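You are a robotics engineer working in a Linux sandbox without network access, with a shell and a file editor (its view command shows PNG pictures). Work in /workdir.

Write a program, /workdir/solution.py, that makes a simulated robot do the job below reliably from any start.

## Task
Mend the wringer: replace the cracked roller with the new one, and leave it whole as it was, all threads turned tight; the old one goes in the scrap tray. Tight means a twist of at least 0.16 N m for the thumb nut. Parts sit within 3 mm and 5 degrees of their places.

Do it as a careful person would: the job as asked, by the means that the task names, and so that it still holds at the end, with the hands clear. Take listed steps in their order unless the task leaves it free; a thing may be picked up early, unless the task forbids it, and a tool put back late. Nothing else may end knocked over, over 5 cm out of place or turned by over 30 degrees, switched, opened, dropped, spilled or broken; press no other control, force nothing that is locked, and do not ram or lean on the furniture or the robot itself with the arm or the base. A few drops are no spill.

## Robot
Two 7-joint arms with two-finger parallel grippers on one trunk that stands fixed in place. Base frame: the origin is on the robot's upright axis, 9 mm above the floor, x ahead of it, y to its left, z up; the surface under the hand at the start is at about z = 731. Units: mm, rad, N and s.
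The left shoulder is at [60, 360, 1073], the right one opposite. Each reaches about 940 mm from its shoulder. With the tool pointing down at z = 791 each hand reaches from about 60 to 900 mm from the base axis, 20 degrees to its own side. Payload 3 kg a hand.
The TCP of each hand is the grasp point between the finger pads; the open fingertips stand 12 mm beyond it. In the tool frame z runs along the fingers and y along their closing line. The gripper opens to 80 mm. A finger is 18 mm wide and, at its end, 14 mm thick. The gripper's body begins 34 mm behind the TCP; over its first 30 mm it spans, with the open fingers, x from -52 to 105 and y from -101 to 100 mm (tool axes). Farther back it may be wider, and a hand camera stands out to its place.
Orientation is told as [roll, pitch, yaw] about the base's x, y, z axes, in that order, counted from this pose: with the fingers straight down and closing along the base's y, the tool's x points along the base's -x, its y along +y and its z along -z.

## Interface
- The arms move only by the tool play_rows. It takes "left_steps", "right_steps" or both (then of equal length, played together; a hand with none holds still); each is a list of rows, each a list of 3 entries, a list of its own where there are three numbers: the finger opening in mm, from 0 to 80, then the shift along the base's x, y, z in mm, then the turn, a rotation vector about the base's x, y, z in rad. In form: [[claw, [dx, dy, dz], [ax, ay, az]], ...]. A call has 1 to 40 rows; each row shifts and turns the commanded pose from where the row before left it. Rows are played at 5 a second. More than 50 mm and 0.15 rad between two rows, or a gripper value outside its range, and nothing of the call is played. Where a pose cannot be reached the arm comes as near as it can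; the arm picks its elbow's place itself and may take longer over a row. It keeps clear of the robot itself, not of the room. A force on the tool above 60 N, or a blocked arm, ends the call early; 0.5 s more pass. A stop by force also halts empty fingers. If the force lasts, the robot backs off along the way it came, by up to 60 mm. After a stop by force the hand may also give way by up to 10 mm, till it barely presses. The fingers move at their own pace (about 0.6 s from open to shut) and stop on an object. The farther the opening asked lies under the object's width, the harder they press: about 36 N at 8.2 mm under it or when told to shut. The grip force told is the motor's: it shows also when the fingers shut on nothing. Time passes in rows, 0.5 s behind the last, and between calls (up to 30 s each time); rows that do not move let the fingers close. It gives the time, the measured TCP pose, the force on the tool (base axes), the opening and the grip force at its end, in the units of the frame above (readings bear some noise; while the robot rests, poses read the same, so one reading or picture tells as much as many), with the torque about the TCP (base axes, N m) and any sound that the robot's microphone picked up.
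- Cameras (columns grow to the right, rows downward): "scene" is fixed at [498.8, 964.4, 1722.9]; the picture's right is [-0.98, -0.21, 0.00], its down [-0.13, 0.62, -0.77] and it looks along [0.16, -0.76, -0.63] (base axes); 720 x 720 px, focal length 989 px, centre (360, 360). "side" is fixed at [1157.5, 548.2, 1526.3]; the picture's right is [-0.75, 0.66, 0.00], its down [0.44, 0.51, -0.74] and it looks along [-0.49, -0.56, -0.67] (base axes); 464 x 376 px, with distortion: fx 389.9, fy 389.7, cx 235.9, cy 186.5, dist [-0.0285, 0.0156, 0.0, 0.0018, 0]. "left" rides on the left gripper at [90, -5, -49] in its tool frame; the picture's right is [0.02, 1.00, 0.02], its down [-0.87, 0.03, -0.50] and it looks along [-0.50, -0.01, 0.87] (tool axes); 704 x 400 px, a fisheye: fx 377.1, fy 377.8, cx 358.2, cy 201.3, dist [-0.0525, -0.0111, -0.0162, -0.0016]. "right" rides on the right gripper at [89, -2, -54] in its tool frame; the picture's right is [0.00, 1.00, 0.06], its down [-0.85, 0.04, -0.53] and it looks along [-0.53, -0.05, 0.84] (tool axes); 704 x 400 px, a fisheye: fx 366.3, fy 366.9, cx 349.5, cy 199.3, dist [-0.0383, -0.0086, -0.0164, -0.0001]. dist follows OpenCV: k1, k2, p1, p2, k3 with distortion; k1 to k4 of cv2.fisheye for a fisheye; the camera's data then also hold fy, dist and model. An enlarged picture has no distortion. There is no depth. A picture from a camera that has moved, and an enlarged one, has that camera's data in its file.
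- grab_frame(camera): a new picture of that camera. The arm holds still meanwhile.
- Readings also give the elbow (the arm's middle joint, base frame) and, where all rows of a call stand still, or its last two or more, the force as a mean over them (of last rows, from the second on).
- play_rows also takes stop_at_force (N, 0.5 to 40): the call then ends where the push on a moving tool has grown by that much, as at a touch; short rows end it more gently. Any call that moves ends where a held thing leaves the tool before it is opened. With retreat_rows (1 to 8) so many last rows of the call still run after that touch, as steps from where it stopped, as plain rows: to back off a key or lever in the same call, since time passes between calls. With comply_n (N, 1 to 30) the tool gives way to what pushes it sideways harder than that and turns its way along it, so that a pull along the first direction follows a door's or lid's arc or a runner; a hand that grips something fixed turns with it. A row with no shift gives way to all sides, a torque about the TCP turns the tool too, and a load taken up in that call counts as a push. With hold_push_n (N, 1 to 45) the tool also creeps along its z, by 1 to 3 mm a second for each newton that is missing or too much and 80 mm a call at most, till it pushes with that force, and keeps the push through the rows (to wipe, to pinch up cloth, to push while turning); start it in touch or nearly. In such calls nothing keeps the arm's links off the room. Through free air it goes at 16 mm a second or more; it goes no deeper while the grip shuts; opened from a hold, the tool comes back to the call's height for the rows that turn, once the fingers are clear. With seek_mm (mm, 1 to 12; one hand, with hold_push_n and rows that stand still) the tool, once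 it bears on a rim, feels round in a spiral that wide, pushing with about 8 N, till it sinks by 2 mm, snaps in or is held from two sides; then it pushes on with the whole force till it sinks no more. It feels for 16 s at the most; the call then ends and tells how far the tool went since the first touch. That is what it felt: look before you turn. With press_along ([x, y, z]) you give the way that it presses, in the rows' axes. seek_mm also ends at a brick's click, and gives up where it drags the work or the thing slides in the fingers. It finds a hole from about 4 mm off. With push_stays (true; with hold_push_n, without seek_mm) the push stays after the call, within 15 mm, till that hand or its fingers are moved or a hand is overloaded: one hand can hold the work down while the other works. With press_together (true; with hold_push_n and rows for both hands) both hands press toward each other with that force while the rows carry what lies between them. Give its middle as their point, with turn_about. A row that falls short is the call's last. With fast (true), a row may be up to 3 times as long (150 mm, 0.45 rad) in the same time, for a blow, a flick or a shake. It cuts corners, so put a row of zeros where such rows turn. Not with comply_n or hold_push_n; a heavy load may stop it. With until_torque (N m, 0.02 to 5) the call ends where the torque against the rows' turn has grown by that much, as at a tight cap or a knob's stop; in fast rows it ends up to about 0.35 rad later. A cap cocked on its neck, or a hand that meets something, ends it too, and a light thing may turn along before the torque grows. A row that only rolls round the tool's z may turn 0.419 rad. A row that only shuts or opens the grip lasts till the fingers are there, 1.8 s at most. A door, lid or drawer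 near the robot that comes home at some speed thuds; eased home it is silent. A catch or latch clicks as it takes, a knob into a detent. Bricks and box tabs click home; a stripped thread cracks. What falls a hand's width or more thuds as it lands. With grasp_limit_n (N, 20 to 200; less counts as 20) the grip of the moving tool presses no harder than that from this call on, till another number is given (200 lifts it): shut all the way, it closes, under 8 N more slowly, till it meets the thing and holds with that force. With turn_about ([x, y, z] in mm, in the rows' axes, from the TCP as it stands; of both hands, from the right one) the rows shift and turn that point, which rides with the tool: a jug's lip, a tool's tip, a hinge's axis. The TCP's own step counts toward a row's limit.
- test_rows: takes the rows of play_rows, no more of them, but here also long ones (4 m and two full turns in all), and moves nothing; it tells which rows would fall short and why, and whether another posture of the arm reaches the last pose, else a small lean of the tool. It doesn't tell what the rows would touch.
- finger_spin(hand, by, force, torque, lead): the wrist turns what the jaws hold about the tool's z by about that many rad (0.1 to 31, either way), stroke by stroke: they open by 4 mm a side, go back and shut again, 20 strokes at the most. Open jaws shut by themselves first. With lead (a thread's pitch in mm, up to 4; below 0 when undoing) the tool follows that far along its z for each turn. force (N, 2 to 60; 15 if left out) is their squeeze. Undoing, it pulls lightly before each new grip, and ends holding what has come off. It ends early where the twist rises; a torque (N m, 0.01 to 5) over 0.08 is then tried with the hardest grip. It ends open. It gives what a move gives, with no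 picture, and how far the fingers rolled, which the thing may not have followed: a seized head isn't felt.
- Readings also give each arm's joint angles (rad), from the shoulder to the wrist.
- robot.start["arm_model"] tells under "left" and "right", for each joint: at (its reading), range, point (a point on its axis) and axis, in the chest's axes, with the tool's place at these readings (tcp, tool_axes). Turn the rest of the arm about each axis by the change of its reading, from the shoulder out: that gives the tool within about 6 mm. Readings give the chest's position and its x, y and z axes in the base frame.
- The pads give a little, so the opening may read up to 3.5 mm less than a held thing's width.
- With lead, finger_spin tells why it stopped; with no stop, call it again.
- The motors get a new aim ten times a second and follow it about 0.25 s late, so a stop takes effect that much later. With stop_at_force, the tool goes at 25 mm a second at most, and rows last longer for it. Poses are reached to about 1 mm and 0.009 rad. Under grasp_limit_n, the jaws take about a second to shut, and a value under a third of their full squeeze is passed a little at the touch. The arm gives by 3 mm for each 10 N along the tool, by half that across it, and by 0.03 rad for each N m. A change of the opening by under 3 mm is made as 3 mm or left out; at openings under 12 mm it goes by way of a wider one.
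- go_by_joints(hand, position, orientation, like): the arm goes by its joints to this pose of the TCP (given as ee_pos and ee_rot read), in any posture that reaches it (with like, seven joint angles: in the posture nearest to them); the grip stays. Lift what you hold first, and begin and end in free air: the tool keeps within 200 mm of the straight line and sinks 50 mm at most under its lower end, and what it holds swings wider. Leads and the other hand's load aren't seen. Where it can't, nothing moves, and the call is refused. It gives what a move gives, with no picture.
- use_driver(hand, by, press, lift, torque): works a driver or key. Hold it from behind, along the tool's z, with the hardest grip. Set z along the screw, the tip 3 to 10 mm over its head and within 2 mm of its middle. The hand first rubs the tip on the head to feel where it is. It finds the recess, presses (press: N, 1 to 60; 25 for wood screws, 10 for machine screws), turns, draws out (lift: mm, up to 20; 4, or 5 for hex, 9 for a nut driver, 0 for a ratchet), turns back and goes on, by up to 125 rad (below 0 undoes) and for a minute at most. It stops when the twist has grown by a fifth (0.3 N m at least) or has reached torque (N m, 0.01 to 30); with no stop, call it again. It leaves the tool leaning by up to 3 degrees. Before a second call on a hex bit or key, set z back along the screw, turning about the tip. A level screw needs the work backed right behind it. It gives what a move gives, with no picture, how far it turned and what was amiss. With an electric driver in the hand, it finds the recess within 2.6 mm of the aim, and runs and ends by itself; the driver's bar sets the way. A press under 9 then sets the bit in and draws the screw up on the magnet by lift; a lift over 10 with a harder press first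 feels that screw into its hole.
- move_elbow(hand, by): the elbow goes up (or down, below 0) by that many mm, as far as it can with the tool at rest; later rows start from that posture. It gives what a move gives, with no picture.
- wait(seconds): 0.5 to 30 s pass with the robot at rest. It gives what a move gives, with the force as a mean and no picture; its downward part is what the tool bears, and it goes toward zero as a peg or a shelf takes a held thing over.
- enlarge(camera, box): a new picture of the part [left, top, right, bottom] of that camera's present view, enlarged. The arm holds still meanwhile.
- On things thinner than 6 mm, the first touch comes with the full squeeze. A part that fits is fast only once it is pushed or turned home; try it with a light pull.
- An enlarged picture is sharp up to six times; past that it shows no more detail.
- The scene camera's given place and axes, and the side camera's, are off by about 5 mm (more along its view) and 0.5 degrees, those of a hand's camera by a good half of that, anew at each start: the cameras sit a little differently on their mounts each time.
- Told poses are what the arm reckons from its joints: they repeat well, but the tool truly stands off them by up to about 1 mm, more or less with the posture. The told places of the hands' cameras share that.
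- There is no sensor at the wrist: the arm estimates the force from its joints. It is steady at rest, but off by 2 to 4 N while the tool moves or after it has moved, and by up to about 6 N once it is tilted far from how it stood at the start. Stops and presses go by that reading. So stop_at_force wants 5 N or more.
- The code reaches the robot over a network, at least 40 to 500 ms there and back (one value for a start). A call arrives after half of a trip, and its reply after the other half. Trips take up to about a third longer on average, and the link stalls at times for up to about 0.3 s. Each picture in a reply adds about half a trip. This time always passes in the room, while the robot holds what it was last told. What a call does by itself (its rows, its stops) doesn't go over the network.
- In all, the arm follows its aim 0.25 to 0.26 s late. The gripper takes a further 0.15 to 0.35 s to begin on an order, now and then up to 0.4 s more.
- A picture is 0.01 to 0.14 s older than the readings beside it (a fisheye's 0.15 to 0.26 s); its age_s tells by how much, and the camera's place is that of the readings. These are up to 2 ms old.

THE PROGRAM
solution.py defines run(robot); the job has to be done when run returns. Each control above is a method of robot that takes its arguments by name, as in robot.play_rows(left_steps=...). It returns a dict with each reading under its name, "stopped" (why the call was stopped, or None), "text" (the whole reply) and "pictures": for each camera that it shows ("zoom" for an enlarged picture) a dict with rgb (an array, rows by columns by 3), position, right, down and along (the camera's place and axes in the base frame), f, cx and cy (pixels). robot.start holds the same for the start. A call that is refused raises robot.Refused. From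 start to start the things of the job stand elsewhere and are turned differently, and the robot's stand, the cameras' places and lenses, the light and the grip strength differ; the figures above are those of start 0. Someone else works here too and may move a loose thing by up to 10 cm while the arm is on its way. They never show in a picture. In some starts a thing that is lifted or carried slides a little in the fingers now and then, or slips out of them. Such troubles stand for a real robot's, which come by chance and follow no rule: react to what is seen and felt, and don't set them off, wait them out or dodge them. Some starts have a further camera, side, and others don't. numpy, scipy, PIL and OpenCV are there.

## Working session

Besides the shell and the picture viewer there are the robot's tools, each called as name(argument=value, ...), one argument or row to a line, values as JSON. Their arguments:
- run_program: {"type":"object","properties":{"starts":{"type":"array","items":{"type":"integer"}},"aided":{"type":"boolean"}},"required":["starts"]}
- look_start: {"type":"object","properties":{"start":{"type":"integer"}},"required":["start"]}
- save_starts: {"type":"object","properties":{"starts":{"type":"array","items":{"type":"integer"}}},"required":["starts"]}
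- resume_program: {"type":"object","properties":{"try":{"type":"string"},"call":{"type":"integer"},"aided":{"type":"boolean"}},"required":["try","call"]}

Start 0 reads:
time: 0.0
left_ee_pos: [548.0, 159.0, 1107.6]
left_ee_rot: [0.0, 0.0, 0.0]
left_contact_force: [0.1, -0.1, 0.0]
left_torque: [0.01, 0.01, 0.0]
left_grip_width: 79.9
left_finger_force: 0.0
left_joint angles: [0.279, -0.086, 0.108, 2.073, 0.01, 1.154, 0.384]
left_elbow: [109.9, 336.2, 1395.0]
right_ee_pos: [530.6, -307.0, 1118.9]
right_ee_rot: [0.0, 0.0, 0.0]
right_contact_force: [0.1, -0.2, 0.1]
right_torque: [0.03, -0.01, 0.01]
right_grip_width: 79.9
right_finger_force: 0.0
right_joint angles: [0.04, -0.257, 0.066, 2.227, 0.019, 1.171, 0.098]
right_elbow: [58.9, -355.0, 1400.1]
chest position: [-0.2, 0.1, 1072.9]
chest axes: [[1.0, 0.0, 0.0], [0.0, 1.0, 0.0], [0.0, 0.0, 1.0]]
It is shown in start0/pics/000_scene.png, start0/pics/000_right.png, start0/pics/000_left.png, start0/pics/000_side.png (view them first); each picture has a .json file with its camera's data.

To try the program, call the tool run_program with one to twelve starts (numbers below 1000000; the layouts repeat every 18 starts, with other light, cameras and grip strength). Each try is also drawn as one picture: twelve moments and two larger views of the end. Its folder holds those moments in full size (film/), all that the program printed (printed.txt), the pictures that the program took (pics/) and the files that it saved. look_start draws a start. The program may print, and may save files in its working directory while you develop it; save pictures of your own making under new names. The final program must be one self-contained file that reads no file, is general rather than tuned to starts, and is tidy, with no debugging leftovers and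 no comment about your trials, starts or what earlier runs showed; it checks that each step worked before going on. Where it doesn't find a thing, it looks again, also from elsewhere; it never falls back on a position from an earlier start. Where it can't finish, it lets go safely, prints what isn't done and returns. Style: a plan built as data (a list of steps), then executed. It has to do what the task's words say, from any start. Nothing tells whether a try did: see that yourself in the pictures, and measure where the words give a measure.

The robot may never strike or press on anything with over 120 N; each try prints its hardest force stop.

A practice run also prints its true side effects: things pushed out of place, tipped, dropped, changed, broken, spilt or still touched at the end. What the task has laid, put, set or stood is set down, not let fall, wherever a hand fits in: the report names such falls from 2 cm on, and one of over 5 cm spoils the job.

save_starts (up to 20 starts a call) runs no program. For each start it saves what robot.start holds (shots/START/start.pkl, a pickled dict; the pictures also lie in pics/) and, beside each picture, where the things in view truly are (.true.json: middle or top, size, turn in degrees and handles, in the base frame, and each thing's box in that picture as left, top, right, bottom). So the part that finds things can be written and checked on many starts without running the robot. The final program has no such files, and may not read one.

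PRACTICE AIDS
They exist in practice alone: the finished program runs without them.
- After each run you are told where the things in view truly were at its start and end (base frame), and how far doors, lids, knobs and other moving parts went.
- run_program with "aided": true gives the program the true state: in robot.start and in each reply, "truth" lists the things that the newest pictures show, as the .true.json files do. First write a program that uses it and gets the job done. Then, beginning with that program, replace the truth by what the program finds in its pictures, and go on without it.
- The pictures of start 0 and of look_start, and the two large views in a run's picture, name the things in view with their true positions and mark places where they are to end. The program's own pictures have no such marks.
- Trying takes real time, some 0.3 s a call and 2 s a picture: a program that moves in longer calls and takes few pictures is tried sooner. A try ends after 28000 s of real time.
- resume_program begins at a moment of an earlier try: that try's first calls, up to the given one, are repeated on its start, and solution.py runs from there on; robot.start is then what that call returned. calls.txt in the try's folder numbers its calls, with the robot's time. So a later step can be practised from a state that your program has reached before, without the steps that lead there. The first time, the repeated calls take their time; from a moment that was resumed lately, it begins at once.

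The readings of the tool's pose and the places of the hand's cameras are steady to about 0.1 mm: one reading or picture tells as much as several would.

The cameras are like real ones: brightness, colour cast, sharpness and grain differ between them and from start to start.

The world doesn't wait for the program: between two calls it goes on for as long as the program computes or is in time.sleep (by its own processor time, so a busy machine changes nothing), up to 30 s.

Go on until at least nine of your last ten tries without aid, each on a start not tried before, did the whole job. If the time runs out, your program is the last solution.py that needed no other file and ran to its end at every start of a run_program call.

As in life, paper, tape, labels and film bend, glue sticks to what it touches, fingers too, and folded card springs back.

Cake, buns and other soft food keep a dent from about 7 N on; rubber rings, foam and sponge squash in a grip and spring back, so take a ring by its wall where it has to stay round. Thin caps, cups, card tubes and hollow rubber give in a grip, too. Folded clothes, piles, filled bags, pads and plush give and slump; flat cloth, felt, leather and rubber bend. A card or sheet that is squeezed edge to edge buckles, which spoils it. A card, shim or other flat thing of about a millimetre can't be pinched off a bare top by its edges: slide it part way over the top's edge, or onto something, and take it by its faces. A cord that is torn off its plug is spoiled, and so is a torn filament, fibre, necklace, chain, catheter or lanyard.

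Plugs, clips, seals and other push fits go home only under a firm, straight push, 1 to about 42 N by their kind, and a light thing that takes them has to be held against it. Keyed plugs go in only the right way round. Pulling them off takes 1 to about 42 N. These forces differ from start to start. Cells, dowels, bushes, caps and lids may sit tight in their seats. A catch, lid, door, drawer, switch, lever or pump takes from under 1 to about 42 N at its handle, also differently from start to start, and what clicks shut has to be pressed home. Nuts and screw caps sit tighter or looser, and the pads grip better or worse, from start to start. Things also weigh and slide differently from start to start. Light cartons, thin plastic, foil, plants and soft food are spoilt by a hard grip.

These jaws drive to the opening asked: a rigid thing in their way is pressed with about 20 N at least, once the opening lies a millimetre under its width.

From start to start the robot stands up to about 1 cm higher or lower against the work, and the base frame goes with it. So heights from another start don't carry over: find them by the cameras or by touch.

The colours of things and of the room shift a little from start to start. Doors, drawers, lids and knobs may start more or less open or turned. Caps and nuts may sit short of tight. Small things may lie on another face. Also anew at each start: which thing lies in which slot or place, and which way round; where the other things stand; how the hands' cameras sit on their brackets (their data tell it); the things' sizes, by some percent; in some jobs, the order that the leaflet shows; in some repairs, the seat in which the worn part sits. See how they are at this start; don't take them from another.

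```bash
cd /workdir; ls -laR . | head -50; cat start0/pics/*.json; nproc; free -g; python3 -c "import cv2, numpy, scipy; print(cv2.__version__, numpy.__version__, scipy.__version__)"
```

```text
.:
total 16
drwxr-xr-x  4 agent agent 4096 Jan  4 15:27 .
drwxr-xr-x 22 root  root  4096 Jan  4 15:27 ..
drwxr-xr-x  2 agent agent 4096 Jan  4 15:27 pics
drwxr-xr-x  3 agent agent 4096 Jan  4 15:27 start0

./pics:
total 8
drwxr-xr-x 2 agent agent 4096 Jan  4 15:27 .
drwxr-xr-x 4 agent agent 4096 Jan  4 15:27 ..

./start0:
total 12
drwxr-xr-x 3 agent agent 4096 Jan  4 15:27 .
drwxr-xr-x 4 agent agent 4096 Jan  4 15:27 ..
drwxr-xr-x 2 agent agent 4096 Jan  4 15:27 pics

./start0/pics:
total 1804
drwxr-xr-x 2 agent agent   4096 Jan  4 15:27 .
drwxr-xr-x 3 agent agent   4096 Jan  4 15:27 ..
-rw-r--r-- 1 agent agent    277 Jan  1  1970 000_left.json
-rw-r--r-- 1 agent agent 414690 Jan  1  1970 000_left.png
-rw-r--r-- 1 agent agent    278 Jan  1  1970 000_right.json
-rw-r--r-- 1 agent agent 374302 Jan  1  1970 000_right.png
-rw-r--r-- 1 agent agent    196 Jan  1  1970 000_scene.json
-rw-r--r-- 1 agent agent 776916 Jan  1  1970 000_scene.png
-rw-r--r-- 1 agent agent    270 Jan  1  1970 000_side.json
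-rw-r--r-- 1 agent agent 249853 Jan  1  1970 000_side.png
{"position": [457.8, 155.8, 1156.1], "right": [-0.0173, 0.9996, -0.0234], "down": [0.8686, 0.0267, 0.4947], "along": [0.4951, -0.0118, -0.8688], "f": 377.1, "cx": 358.2, "cy": 201.3, "fy": 377.8, "dist": [-0.0525, -0.0111, -0.0162, -0.0016], "model": "fisheye", "age_s": 0.179}{"position": [441.9, -309.3, 1174.1], "right": [-0.0049, 0.9979, -0.0645], "down": [0.8457, 0.0386, 0.5323], "along": [0.5337, -0.0518, -0.8441], "f": 366.3, "cx": 349.5, "cy": 199.3, "fy": 366.9, "dist": [-0.0383, -0.0086, -0.0164, -0.0001], "model": "fisheye", "age_s": 0.219}{"position": [498.8, 964.4, 1722.9], "right": [-0.9771, -0.2129, 0.0], "down": [-0.1346, 0.618, -0.7746], "along": [0.1649, -0.7568, -0.6325], "f": 989.1, "cx": 360.0, "cy": 360.0, "age_s": 0.101}{"position": [1157.5, 548.2, 1526.3], "right": [-0.7526, 0.6585, 0.0], "down": [0.4433, 0.5066, -0.7395], "along": [-0.487, -0.5565, -0.6732], "f": 389.9, "cx": 235.9, "cy": 186.5, "fy": 389.7, "dist": [-0.0285, 0.0156, 0.0, 0.0018, 0], "model": "radial", "age_s": 0.06}2
               total        used        free      shared  buff/cache   available
Mem:               3           0           3           0           0           3
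Swap:              0           0           0
4.12.0 2.3.5 1.16.1
```

View /workdir/start0/pics/000_scene.png

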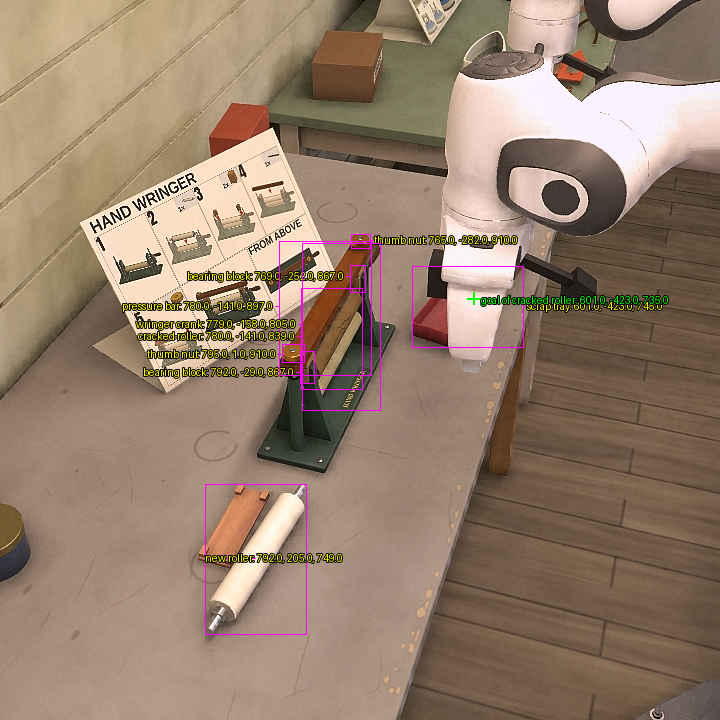

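View /workdir/start0/pics/000_right.png

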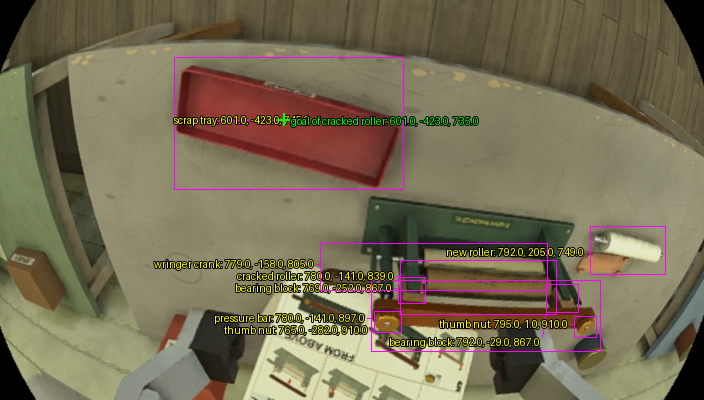

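View /workdir/start0/pics/000_left.png

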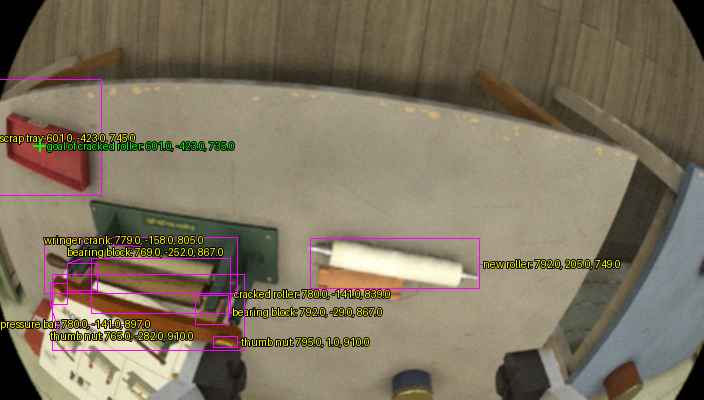

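View /workdir/start0/pics/000_side.png

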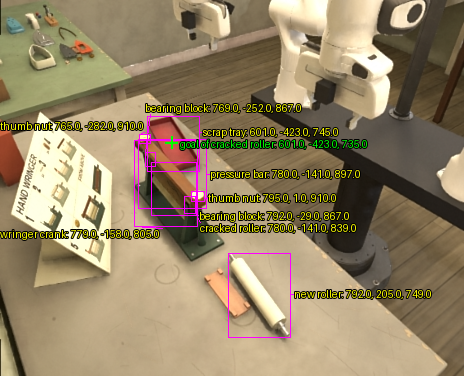

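save_starts(
  starts=[0,1,2,3,4,5,6,7,8,9,10,11,12,13,14,15,16,17],
)

```text
shots/0: start.pkl, pics/000_scene.true.json, pics/000_right.true.json, pics/000_left.true.json, pics/000_side.true.json
shots/1: start.pkl, pics/000_scene.true.json, pics/000_right.true.json, pics/000_left.true.json, pics/000_side.true.json
shots/2: start.pkl, pics/000_scene.true.json, pics/000_right.true.json, pics/000_left.true.json, pics/000_side.true.json
shots/3: start.pkl, pics/000_scene.true.json, pics/000_right.true.json, pics/000_left.true.json, pics/000_side.true.json
shots/4: start.pkl, pics/000_scene.true.json, pics/000_right.true.json, pics/000_left.true.json, pics/000_side.true.json
shots/5: start.pkl, pics/000_scene.true.json, pics/000_right.true.json, pics/000_left.true.json, pics/000_side.true.json
shots/6: start.pkl, pics/000_scene.true.json, pics/000_right.true.json, pics/000_left.true.json, pics/000_side.true.json
shots/7: start.pkl, pics/000_scene.true.json, pics/000_right.true.json, pics/000_left.true.json, pics/000_side.true.json
shots/8: start.pkl, pics/000_scene.true.json, pics/000_right.true.json, pics/000_left.true.json, pics/000_side.true.json
shots/9: start.pkl, pics/000_scene.true.json, pics/000_right.true.json, pics/000_left.true.json, pics/000_side.true.json
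shots/10: start.pkl, pics/000_scene.true.json, pics/000_right.true.json, pics/000_left.true.json, pics/000_side.true.json
shots/11: start.pkl, pics/000_scene.true.json, pics/000_right.true.json, pics/000_left.true.json, pics/000_side.true.json
shots/12: start.pkl, pics/000_scene.true.json, pics/000_right.true.json, pics/000_left.true.json, pics/000_side.true.json
shots/13: start.pkl, pics/000_scene.true.json, pics/000_right.true.json, pics/000_left.true.json, pics/000_side.true.json
shots/14: start.pkl, pics/000_scene.true.json, pics/000_right.true.json, pics/000_left.true.json, pics/000_side.true.json
shots/15: start.pkl, pics/000_scene.true.json, pics/000_right.true.json, pics/000_left.true.json, pics/000_side.true.json
shots/16: start.pkl, pics/000_scene.true.json, pics/000_right.true.json, pics/000_left.true.json, pics/000_side.true.json
shots/17: start.pkl, pics/000_scene.true.json, pics/000_right.true.json, pics/000_left.true.json, pics/000_side.true.json
```

```bash
cd /workdir; ls shots/0 shots/0/pics; cat shots/0/pics/000_scene.true.json; echo; python3 -c "
import pickle
d=pickle.load(open('shots/0/start.pkl','rb'))
for k,v in d.items():
    if k=='pictures':
        for c,p in v.items(): print(c,{a:(b.shape if a=='rgb' else b) for a,b in p.items()})
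    else: print(k,repr(v))
"
```

```text
shots/0:
pics
start.pkl

shots/0/pics:
000_left.json
000_left.png
000_left.true.json
000_right.json
000_right.png
000_right.true.json
000_scene.json
000_scene.png
000_scene.true.json
000_side.json
000_side.png
000_side.true.json
{"time_s": 0.0, "things": [{"name": "new roller", "centre": [792.0, 205.0, 749.0], "size": [249.0, 37.0, 37.0], "yaw": -101.0, "tilt": 15, "foot_top_z": [726.0, 772.0], "box": [205, 484, 306, 634]}, {"name": "bearing block", "centre": [792.0, -29.0, 867.0], "size": [26.0, 26.0, 45.0], "yaw": -96.0, "tilt": 0, "foot_top_z": [845.0, 890.0], "box": [300, 351, 314, 383]}, {"name": "bearing block", "centre": [769.0, -252.0, 867.0], "size": [26.0, 26.0, 45.0], "yaw": -96.0, "tilt": 0, "foot_top_z": [845.0, 890.0], "box": [350, 265, 365, 292]}, {"name": "pressure bar", "centre": [780.0, -141.0, 897.0], "size": [318.0, 30.0, 14.0], "yaw": -96.0, "tilt": 0, "foot_top_z": [890.0, 904.0], "box": [279, 241, 371, 375]}, {"name": "thumb nut", "centre": [795.0, 1.0, 910.0], "size": [28.0, 28.0, 12.0], "yaw": -96.0, "tilt": 0, "foot_top_z": [904.0, 916.0], "box": [282, 344, 304, 362]}, {"name": "thumb nut", "centre": [765.0, -282.0, 910.0], "size": [28.0, 28.0, 12.0], "yaw": -96.0, "tilt": 0, "foot_top_z": [904.0, 916.0], "box": [351, 234, 370, 248]}, {"name": "cracked roller", "centre": [780.0, -141.0, 839.0], "size": [249.0, 37.0, 37.0], "yaw": -96.0, "tilt": 0, "foot_top_z": [820.0, 858.0], "box": [301, 288, 362, 389]}, {"name": "scrap tray", "top": [601.0, -423.0, 735.0], "size": [283.0, 86.0], "yaw": -106.0}, {"name": "scrap tray", "centre": [601.0, -423.0, 745.0], "size": [290.0, 94.0, 28.0], "yaw": -106.0, "tilt": 0, "foot_top_z": [731.0, 759.0], "box": [412, 266, 523, 347]}, {"name": "wringer crank", "centre": [779.0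, -158.0, 805.0], "handles": [[760.0, -338.0, 851.0]], "moves": "turns", "axis": [-0.1, -0.99, 0.0], "pivot": [780.0, -141.0, 801.0], "now": -0.0, "shut_open": [0.0, 360.0], "box": [302, 243, 380, 410]}]}
stopped None
text 'time: 0.0\nleft_ee_pos: [548.0, 159.0, 1107.6]\nleft_ee_rot: [0.0, 0.0, 0.0]\nleft_contact_force: [0.1, -0.1, 0.0]\nleft_torque: [0.01, 0.01, 0.0]\nleft_grip_width: 79.9\nleft_finger_force: 0.0\nleft_joint angles: [0.279, -0.086, 0.108, 2.073, 0.01, 1.154, 0.384]\nleft_elbow: [109.9, 336.2, 1395.0]\nright_ee_pos: [530.6, -307.0, 1118.9]\nright_ee_rot: [0.0, 0.0, 0.0]\nright_contact_force: [0.1, -0.2, 0.1]\nright_torque: [0.03, -0.01, 0.01]\nright_grip_width: 79.9\nright_finger_force: 0.0\nright_joint angles: [0.04, -0.257, 0.066, 2.227, 0.019, 1.171, 0.098]\nright_elbow: [58.9, -355.0, 1400.1]\nchest position: [-0.2, 0.1, 1072.9]\nchest axes: [[1.0, 0.0, 0.0], [0.0, 1.0, 0.0], [0.0, 0.0, 1.0]]'
time 0.0
left_ee_pos [548.0, 159.0, 1107.6]
left_ee_rot [0.0, 0.0, 0.0]
left_contact_force [0.1, -0.1, 0.0]
left_torque [0.01, 0.01, 0.0]
left_grip_width 79.9
left_finger_force 0.0
left_joint angles [0.279, -0.086, 0.108, 2.073, 0.01, 1.154, 0.384]
left_elbow [109.9, 336.2, 1395.0]
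right_ee_pos [530.6, -307.0, 1118.9]
right_ee_rot [0.0, 0.0, 0.0]
right_contact_force [0.1, -0.2, 0.1]
right_torque [0.03, -0.01, 0.01]
right_grip_width 79.9
right_finger_force 0.0
right_joint angles [0.04, -0.257, 0.066, 2.227, 0.019, 1.171, 0.098]
right_elbow [58.9, -355.0, 1400.1]
chest position [-0.2, 0.1, 1072.9]
chest axes [[1.0, 0.0, 0.0], [0.0, 1.0, 0.0], [0.0, 0.0, 1.0]]
scene {'position': array([ 498.8,  964.4, 1722.9]), 'right': array([-0.9771, -0.2129,  0.    ]), 'down': array([-0.1346,  0.618 , -0.7746]), 'along': array([ 0.1649, -0.7568, -0.6325]), 'f': 989.1, 'cx': 360.0, 'cy': 360.0, 'age_s': 0.101, 'rgb': (720, 720, 3)}
right {'position': array([ 441.9, -309.3, 1174.1]), 'right': array([-0.0049,  0.9979, -0.0645]), 'down': array([0.8457, 0.0386, 0.5323]), 'along': array([ 0.5337, -0.0518, -0.8441]), 'f': 366.3, 'cx': 349.5, 'cy': 199.3, 'fy': 366.9, 'dist': array([-0.0383, -0.0086, -0.0164, -0.0001]), 'model': 'fisheye', 'age_s': 0.219, 'rgb': (400, 704, 3)}
left {'position': array([ 457.8,  155.8, 1156.1]), 'right': array([-0.0173,  0.9996, -0.0234]), 'down': array([0.8686, 0.0267, 0.4947]), 'along': array([ 0.4951, -0.0118, -0.8688]), 'f': 377.1, 'cx': 358.2, 'cy': 201.3, 'fy': 377.8, 'dist': array([-0.0525, -0.0111, -0.0162, -0.0016]), 'model': 'fisheye', 'age_s': 0.179, 'rgb': (400, 704, 3)}
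side {'position': array([1157.5,  548.2, 1526.3]), 'right': array([-0.7526,  0.6585,  0.    ]), 'down': array([ 0.4433,  0.5066, -0.7395]), 'along': array([-0.487 , -0.5565, -0.6732]), 'f': 389.9, 'cx': 235.9, 'cy': 186.5, 'fy': 389.7, 'dist': array([-0.0285,  0.0156,  0.    ,  0.0018,  0.    ]), 'model': 'radial', 'age_s': 0.06, 'rgb': (376, 464, 3)}
arm_model {'left': {'at': [0.27995, -0.08517, 0.10769, 2.07275, 0.01012, 1.15384, 0.3838], 'range': [[-2.86234, 2.86234], [-1.72788, 1.72788], [-2.86234, 2.86234], [0.10472, 3.03687], [-2.86234, 2.86234], [-0.57596, 3.12414], [-3.64774, 2.07694]], 'point': [[60.0, 360.0, 0.0], [60.0, 360.0, 0.0], [34.1, 367.4, 314.9], [110.2, 336.3, 321.8], [466.5, 191.9, 241.7], [466.5, 191.9, 241.7], [548.1, 159.0, 134.6]], 'axis': [[0.0, 0.0, -1.0], [0.2763, 0.9611, 0.0], [0.0818, -0.0235, -0.9964], [0.3775, 0.926, 0.0091], [-0.848, 0.3417, 0.4052], [0.3737, 0.9275, -0.0001], [0.0003, 0.0, 1.0]], 'slides': [False, False, False, False, False, False, False], 'tcp': [548.1, 159.0, 34.6], 'tool_axes': [[-1.0, -0.0007, 0.0003], [-0.0007, 1.0, 0.0], [-0.0003, 0.0, -1.0]]}, 'right': {'at': [0.04049, -0.25674, 0.06597, 2.22721, 0.01902, 1.17094, 0.09739], 'range': [[-2.86234, 2.86234], [-1.72788, 1.72788], [-2.86234, 2.86234], [0.10472, 3.03687], [-2.86234, 2.86234], [-0.57596, 3.12414], [-3.64774, 2.07694]], 'point': [[60.0, -360.0, 0.0], [60.0, -360.0, 0.0], [-20.2, -363.2, 305.6], [59.2, -354.6, 326.5], [443.0, -315.6, 252.9], [443.0, -315.6, 252.9], [530.5, -307.0, 145.9]], 'axis': [[0.0, 0.0, 1.0], [-0.0405, 0.9992, 0.0], [-0.2537, -0.0103, 0.9672], [-0.1041, 0.9944, -0.0167], [0.9167, 0.0894, -0.3896], [-0.0968, 0.9953, 0.0008], [-0.0004, 0.0007, -1.0]], 'slides': [False, False, False, False, False, False, False], 'tcp': [530.5, -307.0, 45.9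], 'tool_axes': [[-1.0, 0.0005, 0.0004], [0.0005, 1.0, 0.0007], [-0.0004, 0.0007, -1.0]]}}
```

```bash
cd /workdir; python3 -c "
import json
for s in range(18):
    seen={}
    for c in ['scene','side','left','right']:
        d=json.load(open(f'shots/{s}/pics/000_{c}.true.json'))
        L=d if isinstance(d,list) else d['things']
        for t in L:
            k=json.dumps({a:b for a,b in t.items() if a!='box'})
            seen.setdefault(k,[]).append(c)
    print(s)
    for k in sorted(seen): print('  ',k,seen[k])
" | head -120
```

```text
0
   {"name": "bearing block", "centre": [769.0, -252.0, 867.0], "size": [26.0, 26.0, 45.0], "yaw": -96.0, "tilt": 0, "foot_top_z": [845.0, 890.0]} ['scene', 'side', 'left', 'right']
   {"name": "bearing block", "centre": [792.0, -29.0, 867.0], "size": [26.0, 26.0, 45.0], "yaw": -96.0, "tilt": 0, "foot_top_z": [845.0, 890.0]} ['scene', 'side', 'left', 'right']
   {"name": "cracked roller", "centre": [780.0, -141.0, 839.0], "size": [249.0, 37.0, 37.0], "yaw": -96.0, "tilt": 0, "foot_top_z": [820.0, 858.0]} ['scene', 'side', 'left', 'right']
   {"name": "new roller", "centre": [792.0, 205.0, 749.0], "size": [249.0, 37.0, 37.0], "yaw": -101.0, "tilt": 15, "foot_top_z": [726.0, 772.0]} ['scene', 'side', 'left', 'right']
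   {"name": "pressure bar", "centre": [780.0, -141.0, 897.0], "size": [318.0, 30.0, 14.0], "yaw": -96.0, "tilt": 0, "foot_top_z": [890.0, 904.0]} ['scene', 'side', 'left', 'right']
   {"name": "scrap tray", "centre": [601.0, -423.0, 745.0], "size": [290.0, 94.0, 28.0], "yaw": -106.0, "tilt": 0, "foot_top_z": [731.0, 759.0]} ['scene', 'side', 'left', 'right']
   {"name": "scrap tray", "top": [601.0, -423.0, 735.0], "size": [283.0, 86.0], "yaw": -106.0} ['scene', 'side', 'left', 'right']
   {"name": "thumb nut", "centre": [765.0, -282.0, 910.0], "size": [28.0, 28.0, 12.0], "yaw": -96.0, "tilt": 0, "foot_top_z": [904.0, 916.0]} ['scene', 'side', 'left', 'right']
   {"name": "thumb nut", "centre": [795.0, 1.0, 910.0], "size": [28.0, 28.0, 12.0], "yaw": -96.0, "tilt": 0, "foot_top_z": [904.0, 916.0]} ['scene', 'side', 'left', 'right']
   {"name": "wringer crank", "centre": [779.0, -158.0, 805.0], "handles": [[760.0, -338.0, 851.0]], "moves": "turns", "axis": [-0.1, -0.99, 0.0], "pivot": [780.0, -141.0, 801.0], "now": -0.0, "shut_open": [0.0, 360.0]} ['scene', 'side', 'left', 'right']
1
   {"name": "bearing block", "centre": [775.0, -165.0, 888.0], "size": [28.0, 28.0, 47.0], "yaw": -90.0, "tilt": 0, "foot_top_z": [864.0, 912.0]} ['scene', 'side', 'left', 'right']
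   {"name": "bearing block", "centre": [777.0, 72.0, 888.0], "size": [28.0, 28.0, 47.0], "yaw": -90.0, "tilt": 0, "foot_top_z": [864.0, 912.0]} ['scene', 'side', 'left', 'right']
   {"name": "cracked roller", "centre": [776.0, -47.0, 859.0], "size": [263.0, 39.0, 39.0], "yaw": -90.0, "tilt": 0, "foot_top_z": [839.0, 878.0]} ['scene', 'side', 'left', 'right']
   {"name": "new roller", "centre": [650.0, 145.0, 764.0], "size": [263.0, 39.0, 39.0], "yaw": -121.0, "tilt": 15, "foot_top_z": [739.0, 788.0]} ['scene', 'side', 'left', 'right']
   {"name": "pressure bar", "centre": [776.0, -47.0, 919.0], "size": [336.0, 32.0, 15.0], "yaw": -90.0, "tilt": 0, "foot_top_z": [912.0, 927.0]} ['scene', 'side', 'left', 'right']
   {"name": "roller cradle", "centre": [632.0, 214.0, 751.0], "size": [138.0, 47.0, 13.0], "yaw": -118.0, "tilt": 0, "foot_top_z": [745.0, 757.0]} ['scene', 'side', 'left', 'right']
   {"name": "scrap tray", "centre": [629.0, -317.0, 759.0], "size": [306.0, 99.0, 30.0], "yaw": -95.0, "tilt": 0, "foot_top_z": [745.0, 774.0]} ['scene', 'side', 'left', 'right']
   {"name": "scrap tray", "top": [629.0, -317.0, 749.0], "size": [298.0, 91.0], "yaw": -95.0} ['scene', 'side', 'left', 'right']
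   {"name": "thumb nut", "centre": [775.0, -197.0, 934.0], "size": [30.0, 30.0, 13.0], "yaw": -90.0, "tilt": 0, "foot_top_z": [927.0, 940.0]} ['scene', 'side', 'left', 'right']
   {"name": "thumb nut", "centre": [778.0, 103.0, 934.0], "size": [30.0, 30.0, 13.0], "yaw": -90.0, "tilt": 0, "foot_top_z": [927.0, 940.0]} ['scene', 'side', 'left', 'right']
   {"name": "wringer crank", "centre": [776.0, -65.0, 822.0], "handles": [[775.0, -256.0, 871.0]], "moves": "turns", "axis": [-0.01, -1.0, 0.0], "pivot": [776.0, -47.0, 819.0], "now": -0.0, "shut_open": [0.0, 360.0]} ['scene', 'side', 'left', 'right']
2
   {"name": "bearing block", "centre": [783.0, -197.0, 865.0], "size": [26.0, 26.0, 45.0], "yaw": -91.0, "tilt": 0, "foot_top_z": [843.0, 887.0]} ['scene', 'side', 'left', 'right']
   {"name": "bearing block", "centre": [787.0, 26.0, 865.0], "size": [26.0, 26.0, 45.0], "yaw": -91.0, "tilt": 0, "foot_top_z": [843.0, 887.0]} ['scene', 'side', 'left', 'right']
   {"name": "cracked roller", "centre": [785.0, -85.0, 837.0], "size": [247.0, 37.0, 37.0], "yaw": -91.0, "tilt": 0, "foot_top_z": [819.0, 856.0]} ['scene', 'side', 'left', 'right']
   {"name": "new roller", "centre": [662.0, 266.0, 749.0], "size": [247.0, 37.0, 37.0], "yaw": -59.0, "tilt": 23, "foot_top_z": [724.0, 773.0]} ['scene', 'side', 'left', 'right']
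   {"name": "pressure bar", "centre": [785.0, -85.0, 894.0], "size": [315.0, 30.0, 14.0], "yaw": -91.0, "tilt": 0, "foot_top_z": [887.0, 901.0]} ['scene', 'side', 'left', 'right']
   {"name": "scrap tray", "centre": [636.0, -361.0, 744.0], "size": [288.0, 93.0, 28.0], "yaw": -99.0, "tilt": 0, "foot_top_z": [730.0, 758.0]} ['scene', 'side', 'left', 'right']
   {"name": "scrap tray", "top": [636.0, -361.0, 734.0], "size": [280.0, 85.0], "yaw": -99.0} ['scene', 'side', 'left', 'right']
   {"name": "thumb nut", "centre": [782.0, -226.0, 908.0], "size": [28.0, 28.0, 12.0], "yaw": -91.0, "tilt": 0, "foot_top_z": [902.0, 914.0]} ['scene', 'side', 'left', 'right']
   {"name": "thumb nut", "centre": [788.0, 56.0, 908.0], "size": [28.0, 28.0, 12.0], "yaw": -91.0, "tilt": 0, "foot_top_z": [902.0, 914.0]} ['scene', 'side', 'left', 'right']
3
   {"name": "bearing block", "centre": [780.0, -181.0, 870.0], "size": [26.0, 26.0, 45.0], "yaw": -90.0, "tilt": 0, "foot_top_z": [848.0, 893.0]} ['scene', 'side', 'left', 'right']
   {"name": "bearing block", "centre": [780.0, 44.0, 870.0], "size": [26.0, 26.0, 45.0], "yaw": -90.0, "tilt": 0, "foot_top_z": [848.0, 893.0]} ['scene', 'side', 'left', 'right']
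   {"name": "cracked roller", "centre": [780.0, -68.0, 842.0], "size": [249.0, 38.0, 38.0], "yaw": -90.0, "tilt": 0, "foot_top_z": [824.0, 861.0]} ['scene', 'side', 'left', 'right']
   {"name": "new roller", "centre": [707.0, 174.0, 752.0], "size": [249.0, 38.0, 38.0], "yaw": -88.0, "tilt": 75, "foot_top_z": [729.0, 775.0]} ['scene', 'side', 'left', 'right']
   {"name": "pressure bar", "centre": [780.0, -68.0, 900.0], "size": [319.0, 30.0, 14.0], "yaw": -90.0, "tilt": 0, "foot_top_z": [893.0, 907.0]} ['scene', 'side', 'left', 'right']
   {"name": "roller cradle", "centre": [636.0, 149.0, 740.0], "size": [131.0, 45.0, 12.0], "yaw": -102.0, "tilt": 0, "foot_top_z": [734.0, 746.0]} ['scene', 'side', 'left', 'right']
   {"name": "scrap tray", "top": [626.0, -374.0, 738.0], "size": [283.0, 86.0], "yaw": -80.0} ['scene', 'side', 'left', 'right']
   {"name": "thumb nut", "centre": [780.0, -211.0, 914.0], "size": [28.0, 28.0, 12.0], "yaw": -90.0, "tilt": 0, "foot_top_z": [907.0, 920.0]} ['scene', 'side', 'left', 'right']
   {"name": "thumb nut", "centre": [780.0, 74.0, 914.0], "size": [28.0, 28.0, 12.0], "yaw": -90.0, "tilt": 0, "foot_top_z": [907.0, 920.0]} ['scene', 'side', 'left', 'right']
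4
   {"name": "bearing block", "centre": [773.0, -186.0, 891.0], "size": [27.0, 27.0, 47.0], "yaw": -91.0, "tilt": 0, "foot_top_z": [868.0, 915.0]} ['scene', 'side', 'left', 'right']
   {"name": "bearing block", "centre": [775.0, 50.0, 891.0], "size": [27.0, 27.0, 47.0], "yaw": -91.0, "tilt": 0, "foot_top_z": [868.0, 915.0]} ['scene', 'side', 'left', 'right']
   {"name": "cracked roller", "centre": [774.0, -68.0, 862.0], "size": [261.0, 39.0, 39.0], "yaw": -91.0, "tilt": 0, "foot_top_z": [842.0, 881.0]} ['scene', 'side', 'left', 'right']
   {"name": "new roller", "centre": [679.0, 131.0, 767.0], "size": [261.0, 39.0, 39.0], "yaw": -86.0, "tilt": 45, "foot_top_z": [740.0, 795.0]} ['scene', 'side', 'left', 'right']
   {"name": "pressure bar", "centre": [774.0, -68.0, 922.0], "size": [334.0, 31.0, 15.0], "yaw": -91.0, "tilt": 0, "foot_top_z": [915.0, 929.0]} ['scene', 'side', 'left', 'right']
   {"name": "scrap tray", "centre": [627.0, -331.0, 763.0], "size": [304.0, 98.0, 29.0], "yaw": -85.0, "tilt": 0, "foot_top_z": [748.0, 778.0]} ['scene', 'side', 'left', 'right']
   {"name": "scrap tray", "top": [627.0, -331.0, 752.0], "size": [296.0, 90.0], "yaw": -85.0} ['scene', 'side', 'left', 'right']
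   {"name": "thumb nut", "centre": [773.0, -217.0, 936.0], "size": [29.0, 29.0, 13.0], "yaw": -91.0, "tilt": 0, "foot_top_z": [930.0, 943.0]} ['scene', 'side', 'left', 'right']
   {"name": "thumb nut", "centre": [776.0, 81.0, 936.0], "size": [29.0, 29.0, 13.0], "yaw": -91.0, "tilt": 0, "foot_top_z": [930.0, 943.0]} ['scene', 'side', 'left', 'right']
   {"name": "wringer crank", "centre": [774.0, -86.0, 826.0], "handles": [[772.0, -276.0, 874.0]], "moves": "turns", "axis": [-0.01, -1.0, 0.0], "pivot": [774.0, -68.0, 822.0], "now": -0.0, "shut_open": [0.0, 360.0]} ['scene', 'side', 'left', 'right']
5
   {"name": "bearing block", "centre": [770.0, -181.0, 870.0], "size": [26.0, 26.0, 45.0], "yaw": -90.0, "tilt": 0, "foot_top_z": [848.0, 893.0]} ['scene', 'side', 'left', 'right']
   {"name": "bearing block", "centre": [770.0, 44.0, 870.0], "size": [26.0, 26.0, 45.0], "yaw": -90.0, "tilt": 0, "foot_top_z": [848.0, 893.0]} ['scene', 'side', 'left', 'right']
   {"name": "cracked roller", "centre": [770.0, -69.0, 842.0], "size": [249.0, 37.0, 37.0], "yaw": -90.0, "tilt": 0, "foot_top_z": [824.0, 861.0]} ['scene', 'side', 'left', 'right']
   {"name": "new roller", "centre": [675.0, 173.0, 758.0], "size": [249.0, 37.0, 37.0], "yaw": -108.0, "tilt": 2, "foot_top_z": [739.0, 778.0]} ['scene', 'side', 'left', 'right']
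   {"name": "pressure bar", "centre": [770.0, -69.0, 900.0], "size": [318.0, 30.0, 14.0], "yaw": -90.0, "tilt": 0, "foot_top_z": [893.0, 907.0]} ['scene', 'side', 'left', 'right']
   {"name": "roller cradle", "centre": [666.0, 144.0, 740.0], "size": [131.0, 45.0, 12.0], "yaw": -108.0, "tilt": 0, "foot_top_z": [734.0, 746.0]} ['scene', 'side', 'left', 'right']
   {"name": "scrap tray", "top": [631.0, -365.0, 738.0], "size": [283.0, 86.0], "yaw": -104.0} ['scene', 'side', 'left', 'right']
   {"name": "thumb nut", "centre": [770.0, -211.0, 913.0], "size": [28.0, 28.0, 12.0], "yaw": -90.0, "tilt": 0, "foot_top_z": [907.0, 919.0]} ['scene', 'side', 'left', 'right']
   {"name": "thumb nut", "centre": [770.0, 74.0, 913.0], "size": [28.0, 28.0, 12.0], "yaw": -90.0, "tilt": 0, "foot_top_z": [907.0, 919.0]} ['scene', 'side', 'left', 'right']
6
   {"name": "bearing block", "centre": [765.0, -138.0, 876.0], "size": [26.0, 26.0, 44.0], "yaw": -95.0, "tilt": 0, "foot_top_z": [853.0, 898.0]} ['scene', 'side', 'left', 'right']
   {"name": "bearing block", "centre": [784.0, 83.0, 876.0], "size": [26.0, 26.0, 44.0], "yaw": -95.0, "tilt": 0, "foot_top_z": [853.0, 898.0]} ['scene', 'side', 'left', 'right']
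   {"name": "cracked roller", "centre": [774.0, -28.0, 848.0], "size": [246.0, 37.0, 37.0], "yaw": -95.0, "tilt": 0, "foot_top_z": [829.0, 866.0]} ['scene', 'side', 'left', 'right']
   {"name": "new roller", "centre": [620.0, 297.0, 765.0], "size": [246.0, 37.0, 37.0], "yaw": -100.0, "tilt": 0, "foot_top_z": [746.0, 783.0]} ['scene', 'side', 'left', 'right']
   {"name": "pressure bar", "centre": [774.0, -28.0, 905.0], "size": [315.0, 30.0, 14.0], "yaw": -95.0, "tilt": 0, "foot_top_z": [898.0, 912.0]} ['scene', 'side', 'left', 'right']
   {"name": "roller cradle", "centre": [620.0, 297.0, 747.0], "size": [130.0, 44.0, 12.0], "yaw": -100.0, "tilt": 0, "foot_top_z": [741.0, 753.0]} ['scene', 'side', 'left', 'right']
   {"name": "scrap tray", "centre": [582.0, -293.0, 755.0], "size": [287.0, 93.0, 28.0], "yaw": -98.0, "tilt": 0, "foot_top_z": [741.0, 769.0]} ['scene', 'side', 'left', 'right']
   {"name": "scrap tray", "top": [582.0, -293.0, 744.0], "size": [280.0, 85.0], "yaw": -98.0} ['scene', 'side', 'left', 'right']
   {"name": "thumb nut", "centre": [762.0, -168.0, 918.0], "size": [28.0, 28.0, 12.0], "yaw": -95.0, "tilt": 0, "foot_top_z": [912.0, 924.0]} ['scene', 'side', 'left', 'right']
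   {"name": "thumb nut", "centre": [786.0, 113.0, 918.0], "size": [28.0, 28.0, 12.0], "yaw": -95.0, "tilt": 0, "foot_top_z": [912.0, 924.0]} ['scene', 'side', 'left', 'right']
7
   {"name": "bearing block", "centre": [767.0, 132.0, 876.0], "size": [28.0, 28.0, 48.0], "yaw": -86.0, "tilt": 0, "foot_top_z": [852.0, 900.0]} ['scene', 'side', 'left', 'right']
   {"name": "bearing block", "centre": [783.0, -105.0, 876.0], "size": [28.0, 28.0, 48.0], "yaw": -86.0, "tilt": 0, "foot_top_z": [852.0, 900.0]} ['scene', 'side', 'left', 'right']
   {"name": "cracked roller", "centre": [775.0, 13.0, 846.0], "size": [264.0, 40.0, 40.0], "yaw": -86.0, "tilt": 0, "foot_top_z": [826.0, 866.0]} ['scene', 'side', 'left', 'right']
   {"name": "new roller", "centre": [634.0, 213.0, 757.0], "size": [264.0, 40.0, 40.0], "yaw": -118.0, "tilt": 1, "foot_top_z": [737.0, 777.0]} ['scene', 'side', 'left', 'right']
   {"name": "pressure bar", "centre": [775.0, 13.0, 907.0], "size": [337.0, 32.0, 15.0], "yaw": -86.0, "tilt": 0, "foot_top_z": [900.0, 915.0]} ['scene', 'side', 'left', 'right']
   {"name": "scrap tray", "top": [650.0, -269.0, 736.0], "size": [299.0, 91.0], "yaw": -99.0} ['scene', 'side', 'left', 'right']
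   {"name": "thumb nut", "centre": [765.0, 164.0, 921.0], "size": [30.0, 30.0, 13.0], "yaw": -86.0, "tilt": 0, "foot_top_z": [915.0, 928.0]} ['scene', 'side', 'left', 'right']
   {"name": "thumb nut", "centre": [786.0, -137.0, 921.0], "size": [30.0, 30.0, 13.0], "yaw": -86.0, "tilt": 0, "foot_top_z": [915.0, 928.0]} ['scene', 'side', 'left', 'right']
8
   {"name": "bearing block", "centre": [767.0, -264.0, 877.0], "size": [27.0, 27.0, 47.0], "yaw": -96.0, "tilt": 0, "foot_top_z": [854.0, 901.0]} ['scene', 'side', 'left', 'right']
   {"name": "bearing block", "centre": [793.0, -30.0, 877.0], "size": [27.0, 27.0, 47.0], "yaw": -96.0, "tilt": 0, "foot_top_z": [854.0, 901.0]} ['scene', 'side', 'left', 'right']
   {"name": "cracked roller", "centre": [780.0, -147.0, 848.0], "size": [261.0, 39.0, 39.0], "yaw": -96.0, "tilt": 0, "foot_top_z": [828.0, 867.0]} ['scene', 'side', 'left', 'right']
   {"name": "new roller", "centre": [664.0, 201.0, 760.0], "size": [261.0, 39.0, 39.0], "yaw": -93.0, "tilt": 1, "foot_top_z": [740.0, 780.0]} ['scene', 'side', 'left', 'right']
   {"name": "pressure bar", "centre": [780.0, -147.0, 908.0], "size": [333.0, 31.0, 15.0], "yaw": -96.0, "tilt": 0, "foot_top_z": [901.0, 915.0]} ['scene', 'side', 'left', 'right']
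   {"name": "roller cradle", "centre": [664.0, 201.0, 741.0], "size": [137.0, 47.0, 13.0], "yaw": -93.0, "tilt": 0, "foot_top_z": [734.0, 747.0]} ['scene', 'side', 'left', 'right']
   {"name": "scrap tray", "top": [617.0, -420.0, 738.0], "size": [296.0, 90.0], "yaw": -100.0} ['scene', 'side', 'left', 'right']
   {"name": "thumb nut", "centre": [764.0, -295.0, 922.0], "size": [29.0, 29.0, 13.0], "yaw": -96.0, "tilt": 0, "foot_top_z": [916.0, 929.0]} ['scene', 'side', 'left', 'right']
   {"name": "thumb nut", "centre": [797.0, 1.0, 922.0], "size": [29.0, 29.0, 13.0], "yaw": -96.0, "tilt": 0, "foot_top_z": [916.0, 929.0]} ['scene', 'side', 'left', 'right']
9
   {"name": "bearing block", "centre": [742.0, -277.0, 874.0], "size": [28.0, 28.0, 47.0], "yaw": -97.0, "tilt": 0, "foot_top_z": [851.0, 898.0]} ['scene', 'side', 'left', 'right']
   {"name": "bearing block", "centre": [770.0, -43.0, 874.0], "size": [28.0, 28.0, 47.0], "yaw": -97.0, "tilt": 0, "foot_top_z": [851.0, 898.0]} ['scene', 'side', 'left', 'right']
   {"name": "cracked roller", "centre": [756.0, -160.0, 845.0], "size": [262.0, 39.0, 39.0], "yaw": -97.0, "tilt": 0, "foot_top_z": [825.0, 865.0]} ['scene', 'side', 'left', 'right']
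   {"name": "new roller", "centre": [724.0, 217.0, 750.0], "size": [262.0, 39.0, 39.0], "yaw": -84.0, "tilt": 15, "foot_top_z": [726.0, 774.0]} ['scene', 'side', 'left', 'right']
   {"name": "pressure bar", "centre": [756.0, -160.0, 905.0], "size": [334.0, 31.0, 15.0], "yaw": -97.0, "tilt": 0, "foot_top_z": [898.0, 913.0]} ['scene', 'side', 'left', 'right']
   {"name": "scrap tray", "centre": [595.0, -419.0, 746.0], "size": [305.0, 98.0, 30.0], "yaw": -79.0, "tilt": 0, "foot_top_z": [731.0, 761.0]} ['scene', 'side', 'left', 'right']
   {"name": "scrap tray", "top": [595.0, -419.0, 735.0], "size": [297.0, 90.0], "yaw": -79.0} ['scene', 'side', 'left', 'right']
   {"name": "thumb nut", "centre": [738.0, -309.0, 920.0], "size": [30.0, 30.0, 13.0], "yaw": -97.0, "tilt": 0, "foot_top_z": [913.0, 926.0]} ['scene', 'side', 'left', 'right']
   {"name": "thumb nut", "centre": [774.0, -12.0, 920.0], "size": [30.0, 30.0, 13.0], "yaw": -97.0, "tilt": 0, "foot_top_z": [913.0, 926.0]} ['scene', 'side', 'left', 'right']
   {"name": "wringer crank", "centre": [754.0, -178.0, 809.0], "handles": [[731.0, -367.0, 857.0]], "moves": "turns", "axis": [-0.12, -0.99, 0.0], "pivot": [756.0, -160.0, 805.0], "now": -0.0, "shut_open": [0.0, 360.0]} ['scene', 'side', 'left', 'right']
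10
   {"name": "bearing block", "centre": [763.0, 165.0, 871.0], "size": [26.0, 26.0, 45.0], "yaw": -83.0, "tilt": 0, "foot_top_z": [849.0, 894.0]} ['scene', 'side', 'left', 'right']
   {"name": "bearing block", "centre": [790.0, -60.0, 871.0], "size": [26.0, 26.0, 45.0], "yaw": -83.0, "tilt": 0, "foot_top_z": [849.0, 894.0]} ['scene', 'side', 'left', 'right']
   {"name": "cracked roller", "centre": [776.0, 52.0, 843.0], "size": [251.0, 38.0, 38.0], "yaw": -83.0, "tilt": 0, "foot_top_z": [824.0, 862.0]} ['scene', 'side', 'left', 'right']
   {"name": "new roller", "centre": [623.0, 312.0, 752.0], "size": [251.0, 38.0, 38.0], "yaw": -87.0, "tilt": 15, "foot_top_z": [729.0, 775.0]} ['scene', 'side', 'left', 'right']
   {"name": "pressure bar", "centre": [776.0, 52.0, 901.0], "size": [321.0, 30.0, 14.0], "yaw": -83.0, "tilt": 0, "foot_top_z": [894.0, 908.0]} ['scene', 'side', 'left', 'right']
   {"name": "roller cradle", "centre": [581.0, 285.0, 740.0], "size": [132.0, 45.0, 12.0], "yaw": -87.0, "tilt": 0, "foot_top_z": [734.0, 746.0]} ['scene', 'side', 'left', 'right']
   {"name": "scrap tray", "centre": [656.0, -242.0, 748.0], "size": [292.0, 94.0, 28.0], "yaw": -88.0, "tilt": 0, "foot_top_z": [734.0, 762.0]} ['scene', 'side', 'left', 'right']
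   {"name": "scrap tray", "top": [656.0, -242.0, 738.0], "size": [285.0, 87.0], "yaw": -88.0} ['scene', 'side', 'left', 'right']
   {"name": "thumb nut", "centre": [760.0, 195.0, 915.0], "size": [28.0, 28.0, 12.0], "yaw": -83.0, "tilt": 0, "foot_top_z": [908.0, 921.0]} ['scene', 'side', 'left', 'right']
   {"name": "thumb nut", "centre": [793.0, -90.0, 915.0], "size": [28.0, 28.0, 12.0], "yaw": -83.0, "tilt": 0, "foot_top_z": [908.0, 921.0]} ['scene', 'side', 'left', 'right']
11
   {"name": "bearing block", "centre": [760.0, -222.0, 870.0], "size": [26.0, 26.0, 45.0], "yaw": -94.0, "tilt": 0, "foot_top_z": [847.0, 892.0]} ['scene', 'side', 'left', 'right']
   {"name": "bearing block", "centre": [775.0, 2.0, 870.0], "size": [26.0, 26.0, 45.0], "yaw": -94.0, "tilt": 0, "foot_top_z": [847.0, 892.0]} ['scene', 'side', 'left', 'right']
   {"name": "cracked roller", "centre": [768.0, -110.0, 842.0], "size": [249.0, 37.0, 37.0], "yaw": -94.0, "tilt": 0, "foot_top_z": [823.0, 860.0]} ['scene', 'side', 'left', 'right']Exception ignored on flushing sys.stdout:
BrokenPipeError: [Errno 32] Broken pipe
```

```bash
cd /workdir; mkdir -p v; python3 -c "
import cv2,numpy as np
for k in range(2):
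    ims=[cv2.imread(f'shots/{s}/pics/000_scene.png') for s in range(9*k,9*k+9)]
    ims=[cv2.resize(i,(600,600)) for i in ims]
    cv2.imwrite(f'v/m{k}.jpg',np.vstack([np.hstack(ims[3*r:3*r+3]) for r in range(3)]))
"
cat > truth.py <<'E'
import json,numpy as np
def truth(s):
    seen={}
    import glob
    for f in glob.glob(f'/workdir/shots/{s}/pics/000_*.true.json'):
        for t in json.load(open(f))['things']:
            t={a:b for a,b in t.items() if a!='box'}
            seen[json.dumps(t)]=t
    out={}
    for t in seen.values(): out.setdefault(t['name'],[]).append(t)
    return out
if __name__=='__main__':
    import os
    for s in sorted(map(int,os.listdir('shots'))):
        T=truth(s)
        b=T['pressure bar'][0]; n=T.get('new roller',[{}])[0]; tr=[t for t in T['scrap tray'] if 'top' in t][0]
        c=T.get('roller cradle',[{}])[0]
        print(s,'bar',b['centre'],b['size'][0],b['yaw'],'| new',n.get('centre'),n.get('yaw'),n.get('tilt'),'| cradle',c.get('centre'),c.get('yaw'),'| tray',tr['top'],tr['yaw'], T.get('wringer crank',[{}])[0].get('handles'), set(T)-{'pressure bar','new roller','scrap tray','roller cradle','wringer crank','thumb nut','bearing block','cracked roller'})
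E
python3 truth.py | sed 's/\.0//g'
```

```text
0 bar [780, -141, 897] 318 -96 | new [792, 205, 749] -101 15 | cradle None None | tray [601, -423, 735] -106 [[760, -338, 851]] set()
1 bar [776, -47, 919] 336 -90 | new [650, 145, 764] -121 15 | cradle [632, 214, 751] -118 | tray [629, -317, 749] -95 [[775, -256, 871]] set()
2 bar [785, -85, 894] 315 -91 | new [662, 266, 749] -59 23 | cradle None None | tray [636, -361, 734] -99 None set()
3 bar [780, -68, 900] 319 -90 | new [707, 174, 752] -88 75 | cradle [636, 149, 740] -102 | tray [626, -374, 738] -80 None set()
4 bar [774, -68, 922] 334 -91 | new [679, 131, 767] -86 45 | cradle None None | tray [627, -331, 752] -85 [[772, -276, 874]] set()
5 bar [770, -69, 900] 318 -90 | new [675, 173, 758] -108 2 | cradle [666, 144, 740] -108 | tray [631, -365, 738] -104 None set()
6 bar [774, -28, 905] 315 -95 | new [620, 297, 765] -100 0 | cradle [620, 297, 747] -100 | tray [582, -293, 744] -98 None set()
7 bar [775, 13, 907] 337 -86 | new [634, 213, 757] -118 1 | cradle None None | tray [650, -269, 736] -99 None set()
8 bar [780, -147, 908] 333 -96 | new [664, 201, 760] -93 1 | cradle [664, 201, 741] -93 | tray [617, -420, 738] -100 None set()
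9 bar [756, -160, 905] 334 -97 | new [724, 217, 750] -84 15 | cradle None None | tray [595, -419, 735] -79 [[731, -367, 857]] set()
10 bar [776, 52, 901] 321 -83 | new [623, 312, 752] -87 15 | cradle [581, 285, 740] -87 | tray [656, -242, 738] -88 None set()
11 bar [768, -110, 899] 319 -94 | new [708, 208, 755] -107 77 | cradle [751, 256, 739] -66 | tray [615, -373, 737] -105 [[755, -308, 853]] set()
12 bar [789, 17, 906] 322 -84 | new [734, 388, 761] -109 13 | cradle None None | tray [677, -268, 742] -91 [[811, -183, 860]] set()
13 bar [635, 473, 907] 314 -49 | new [304, 559, 768] -54 1 | cradle [304, 559, 750] -54 | tray [707, 176, 747] -49 None set()
14 bar [788, -18, 920] 334 -88 | new [684, 335, 772] -99 1 | cradle None None | tray [655, -295, 750] -85 None set()
15 bar [770, -130, 918] 323 -94 | new [680, 98, 774] -90 0 | cradle None None | tray [615, -396, 753] -86 None set()
16 bar [786, 14, 909] 316 -84 | new [733, 378, 762] -116 15 | cradle None None | tray [671, -270, 748] -94 [[806, -182, 863]] set()
17 bar [780, 28, 904] 321 -85 | new [711, 298, 761] -95 1 | cradle [711, 298, 743] -95 | tray [661, -263, 741] -72 None set()
```

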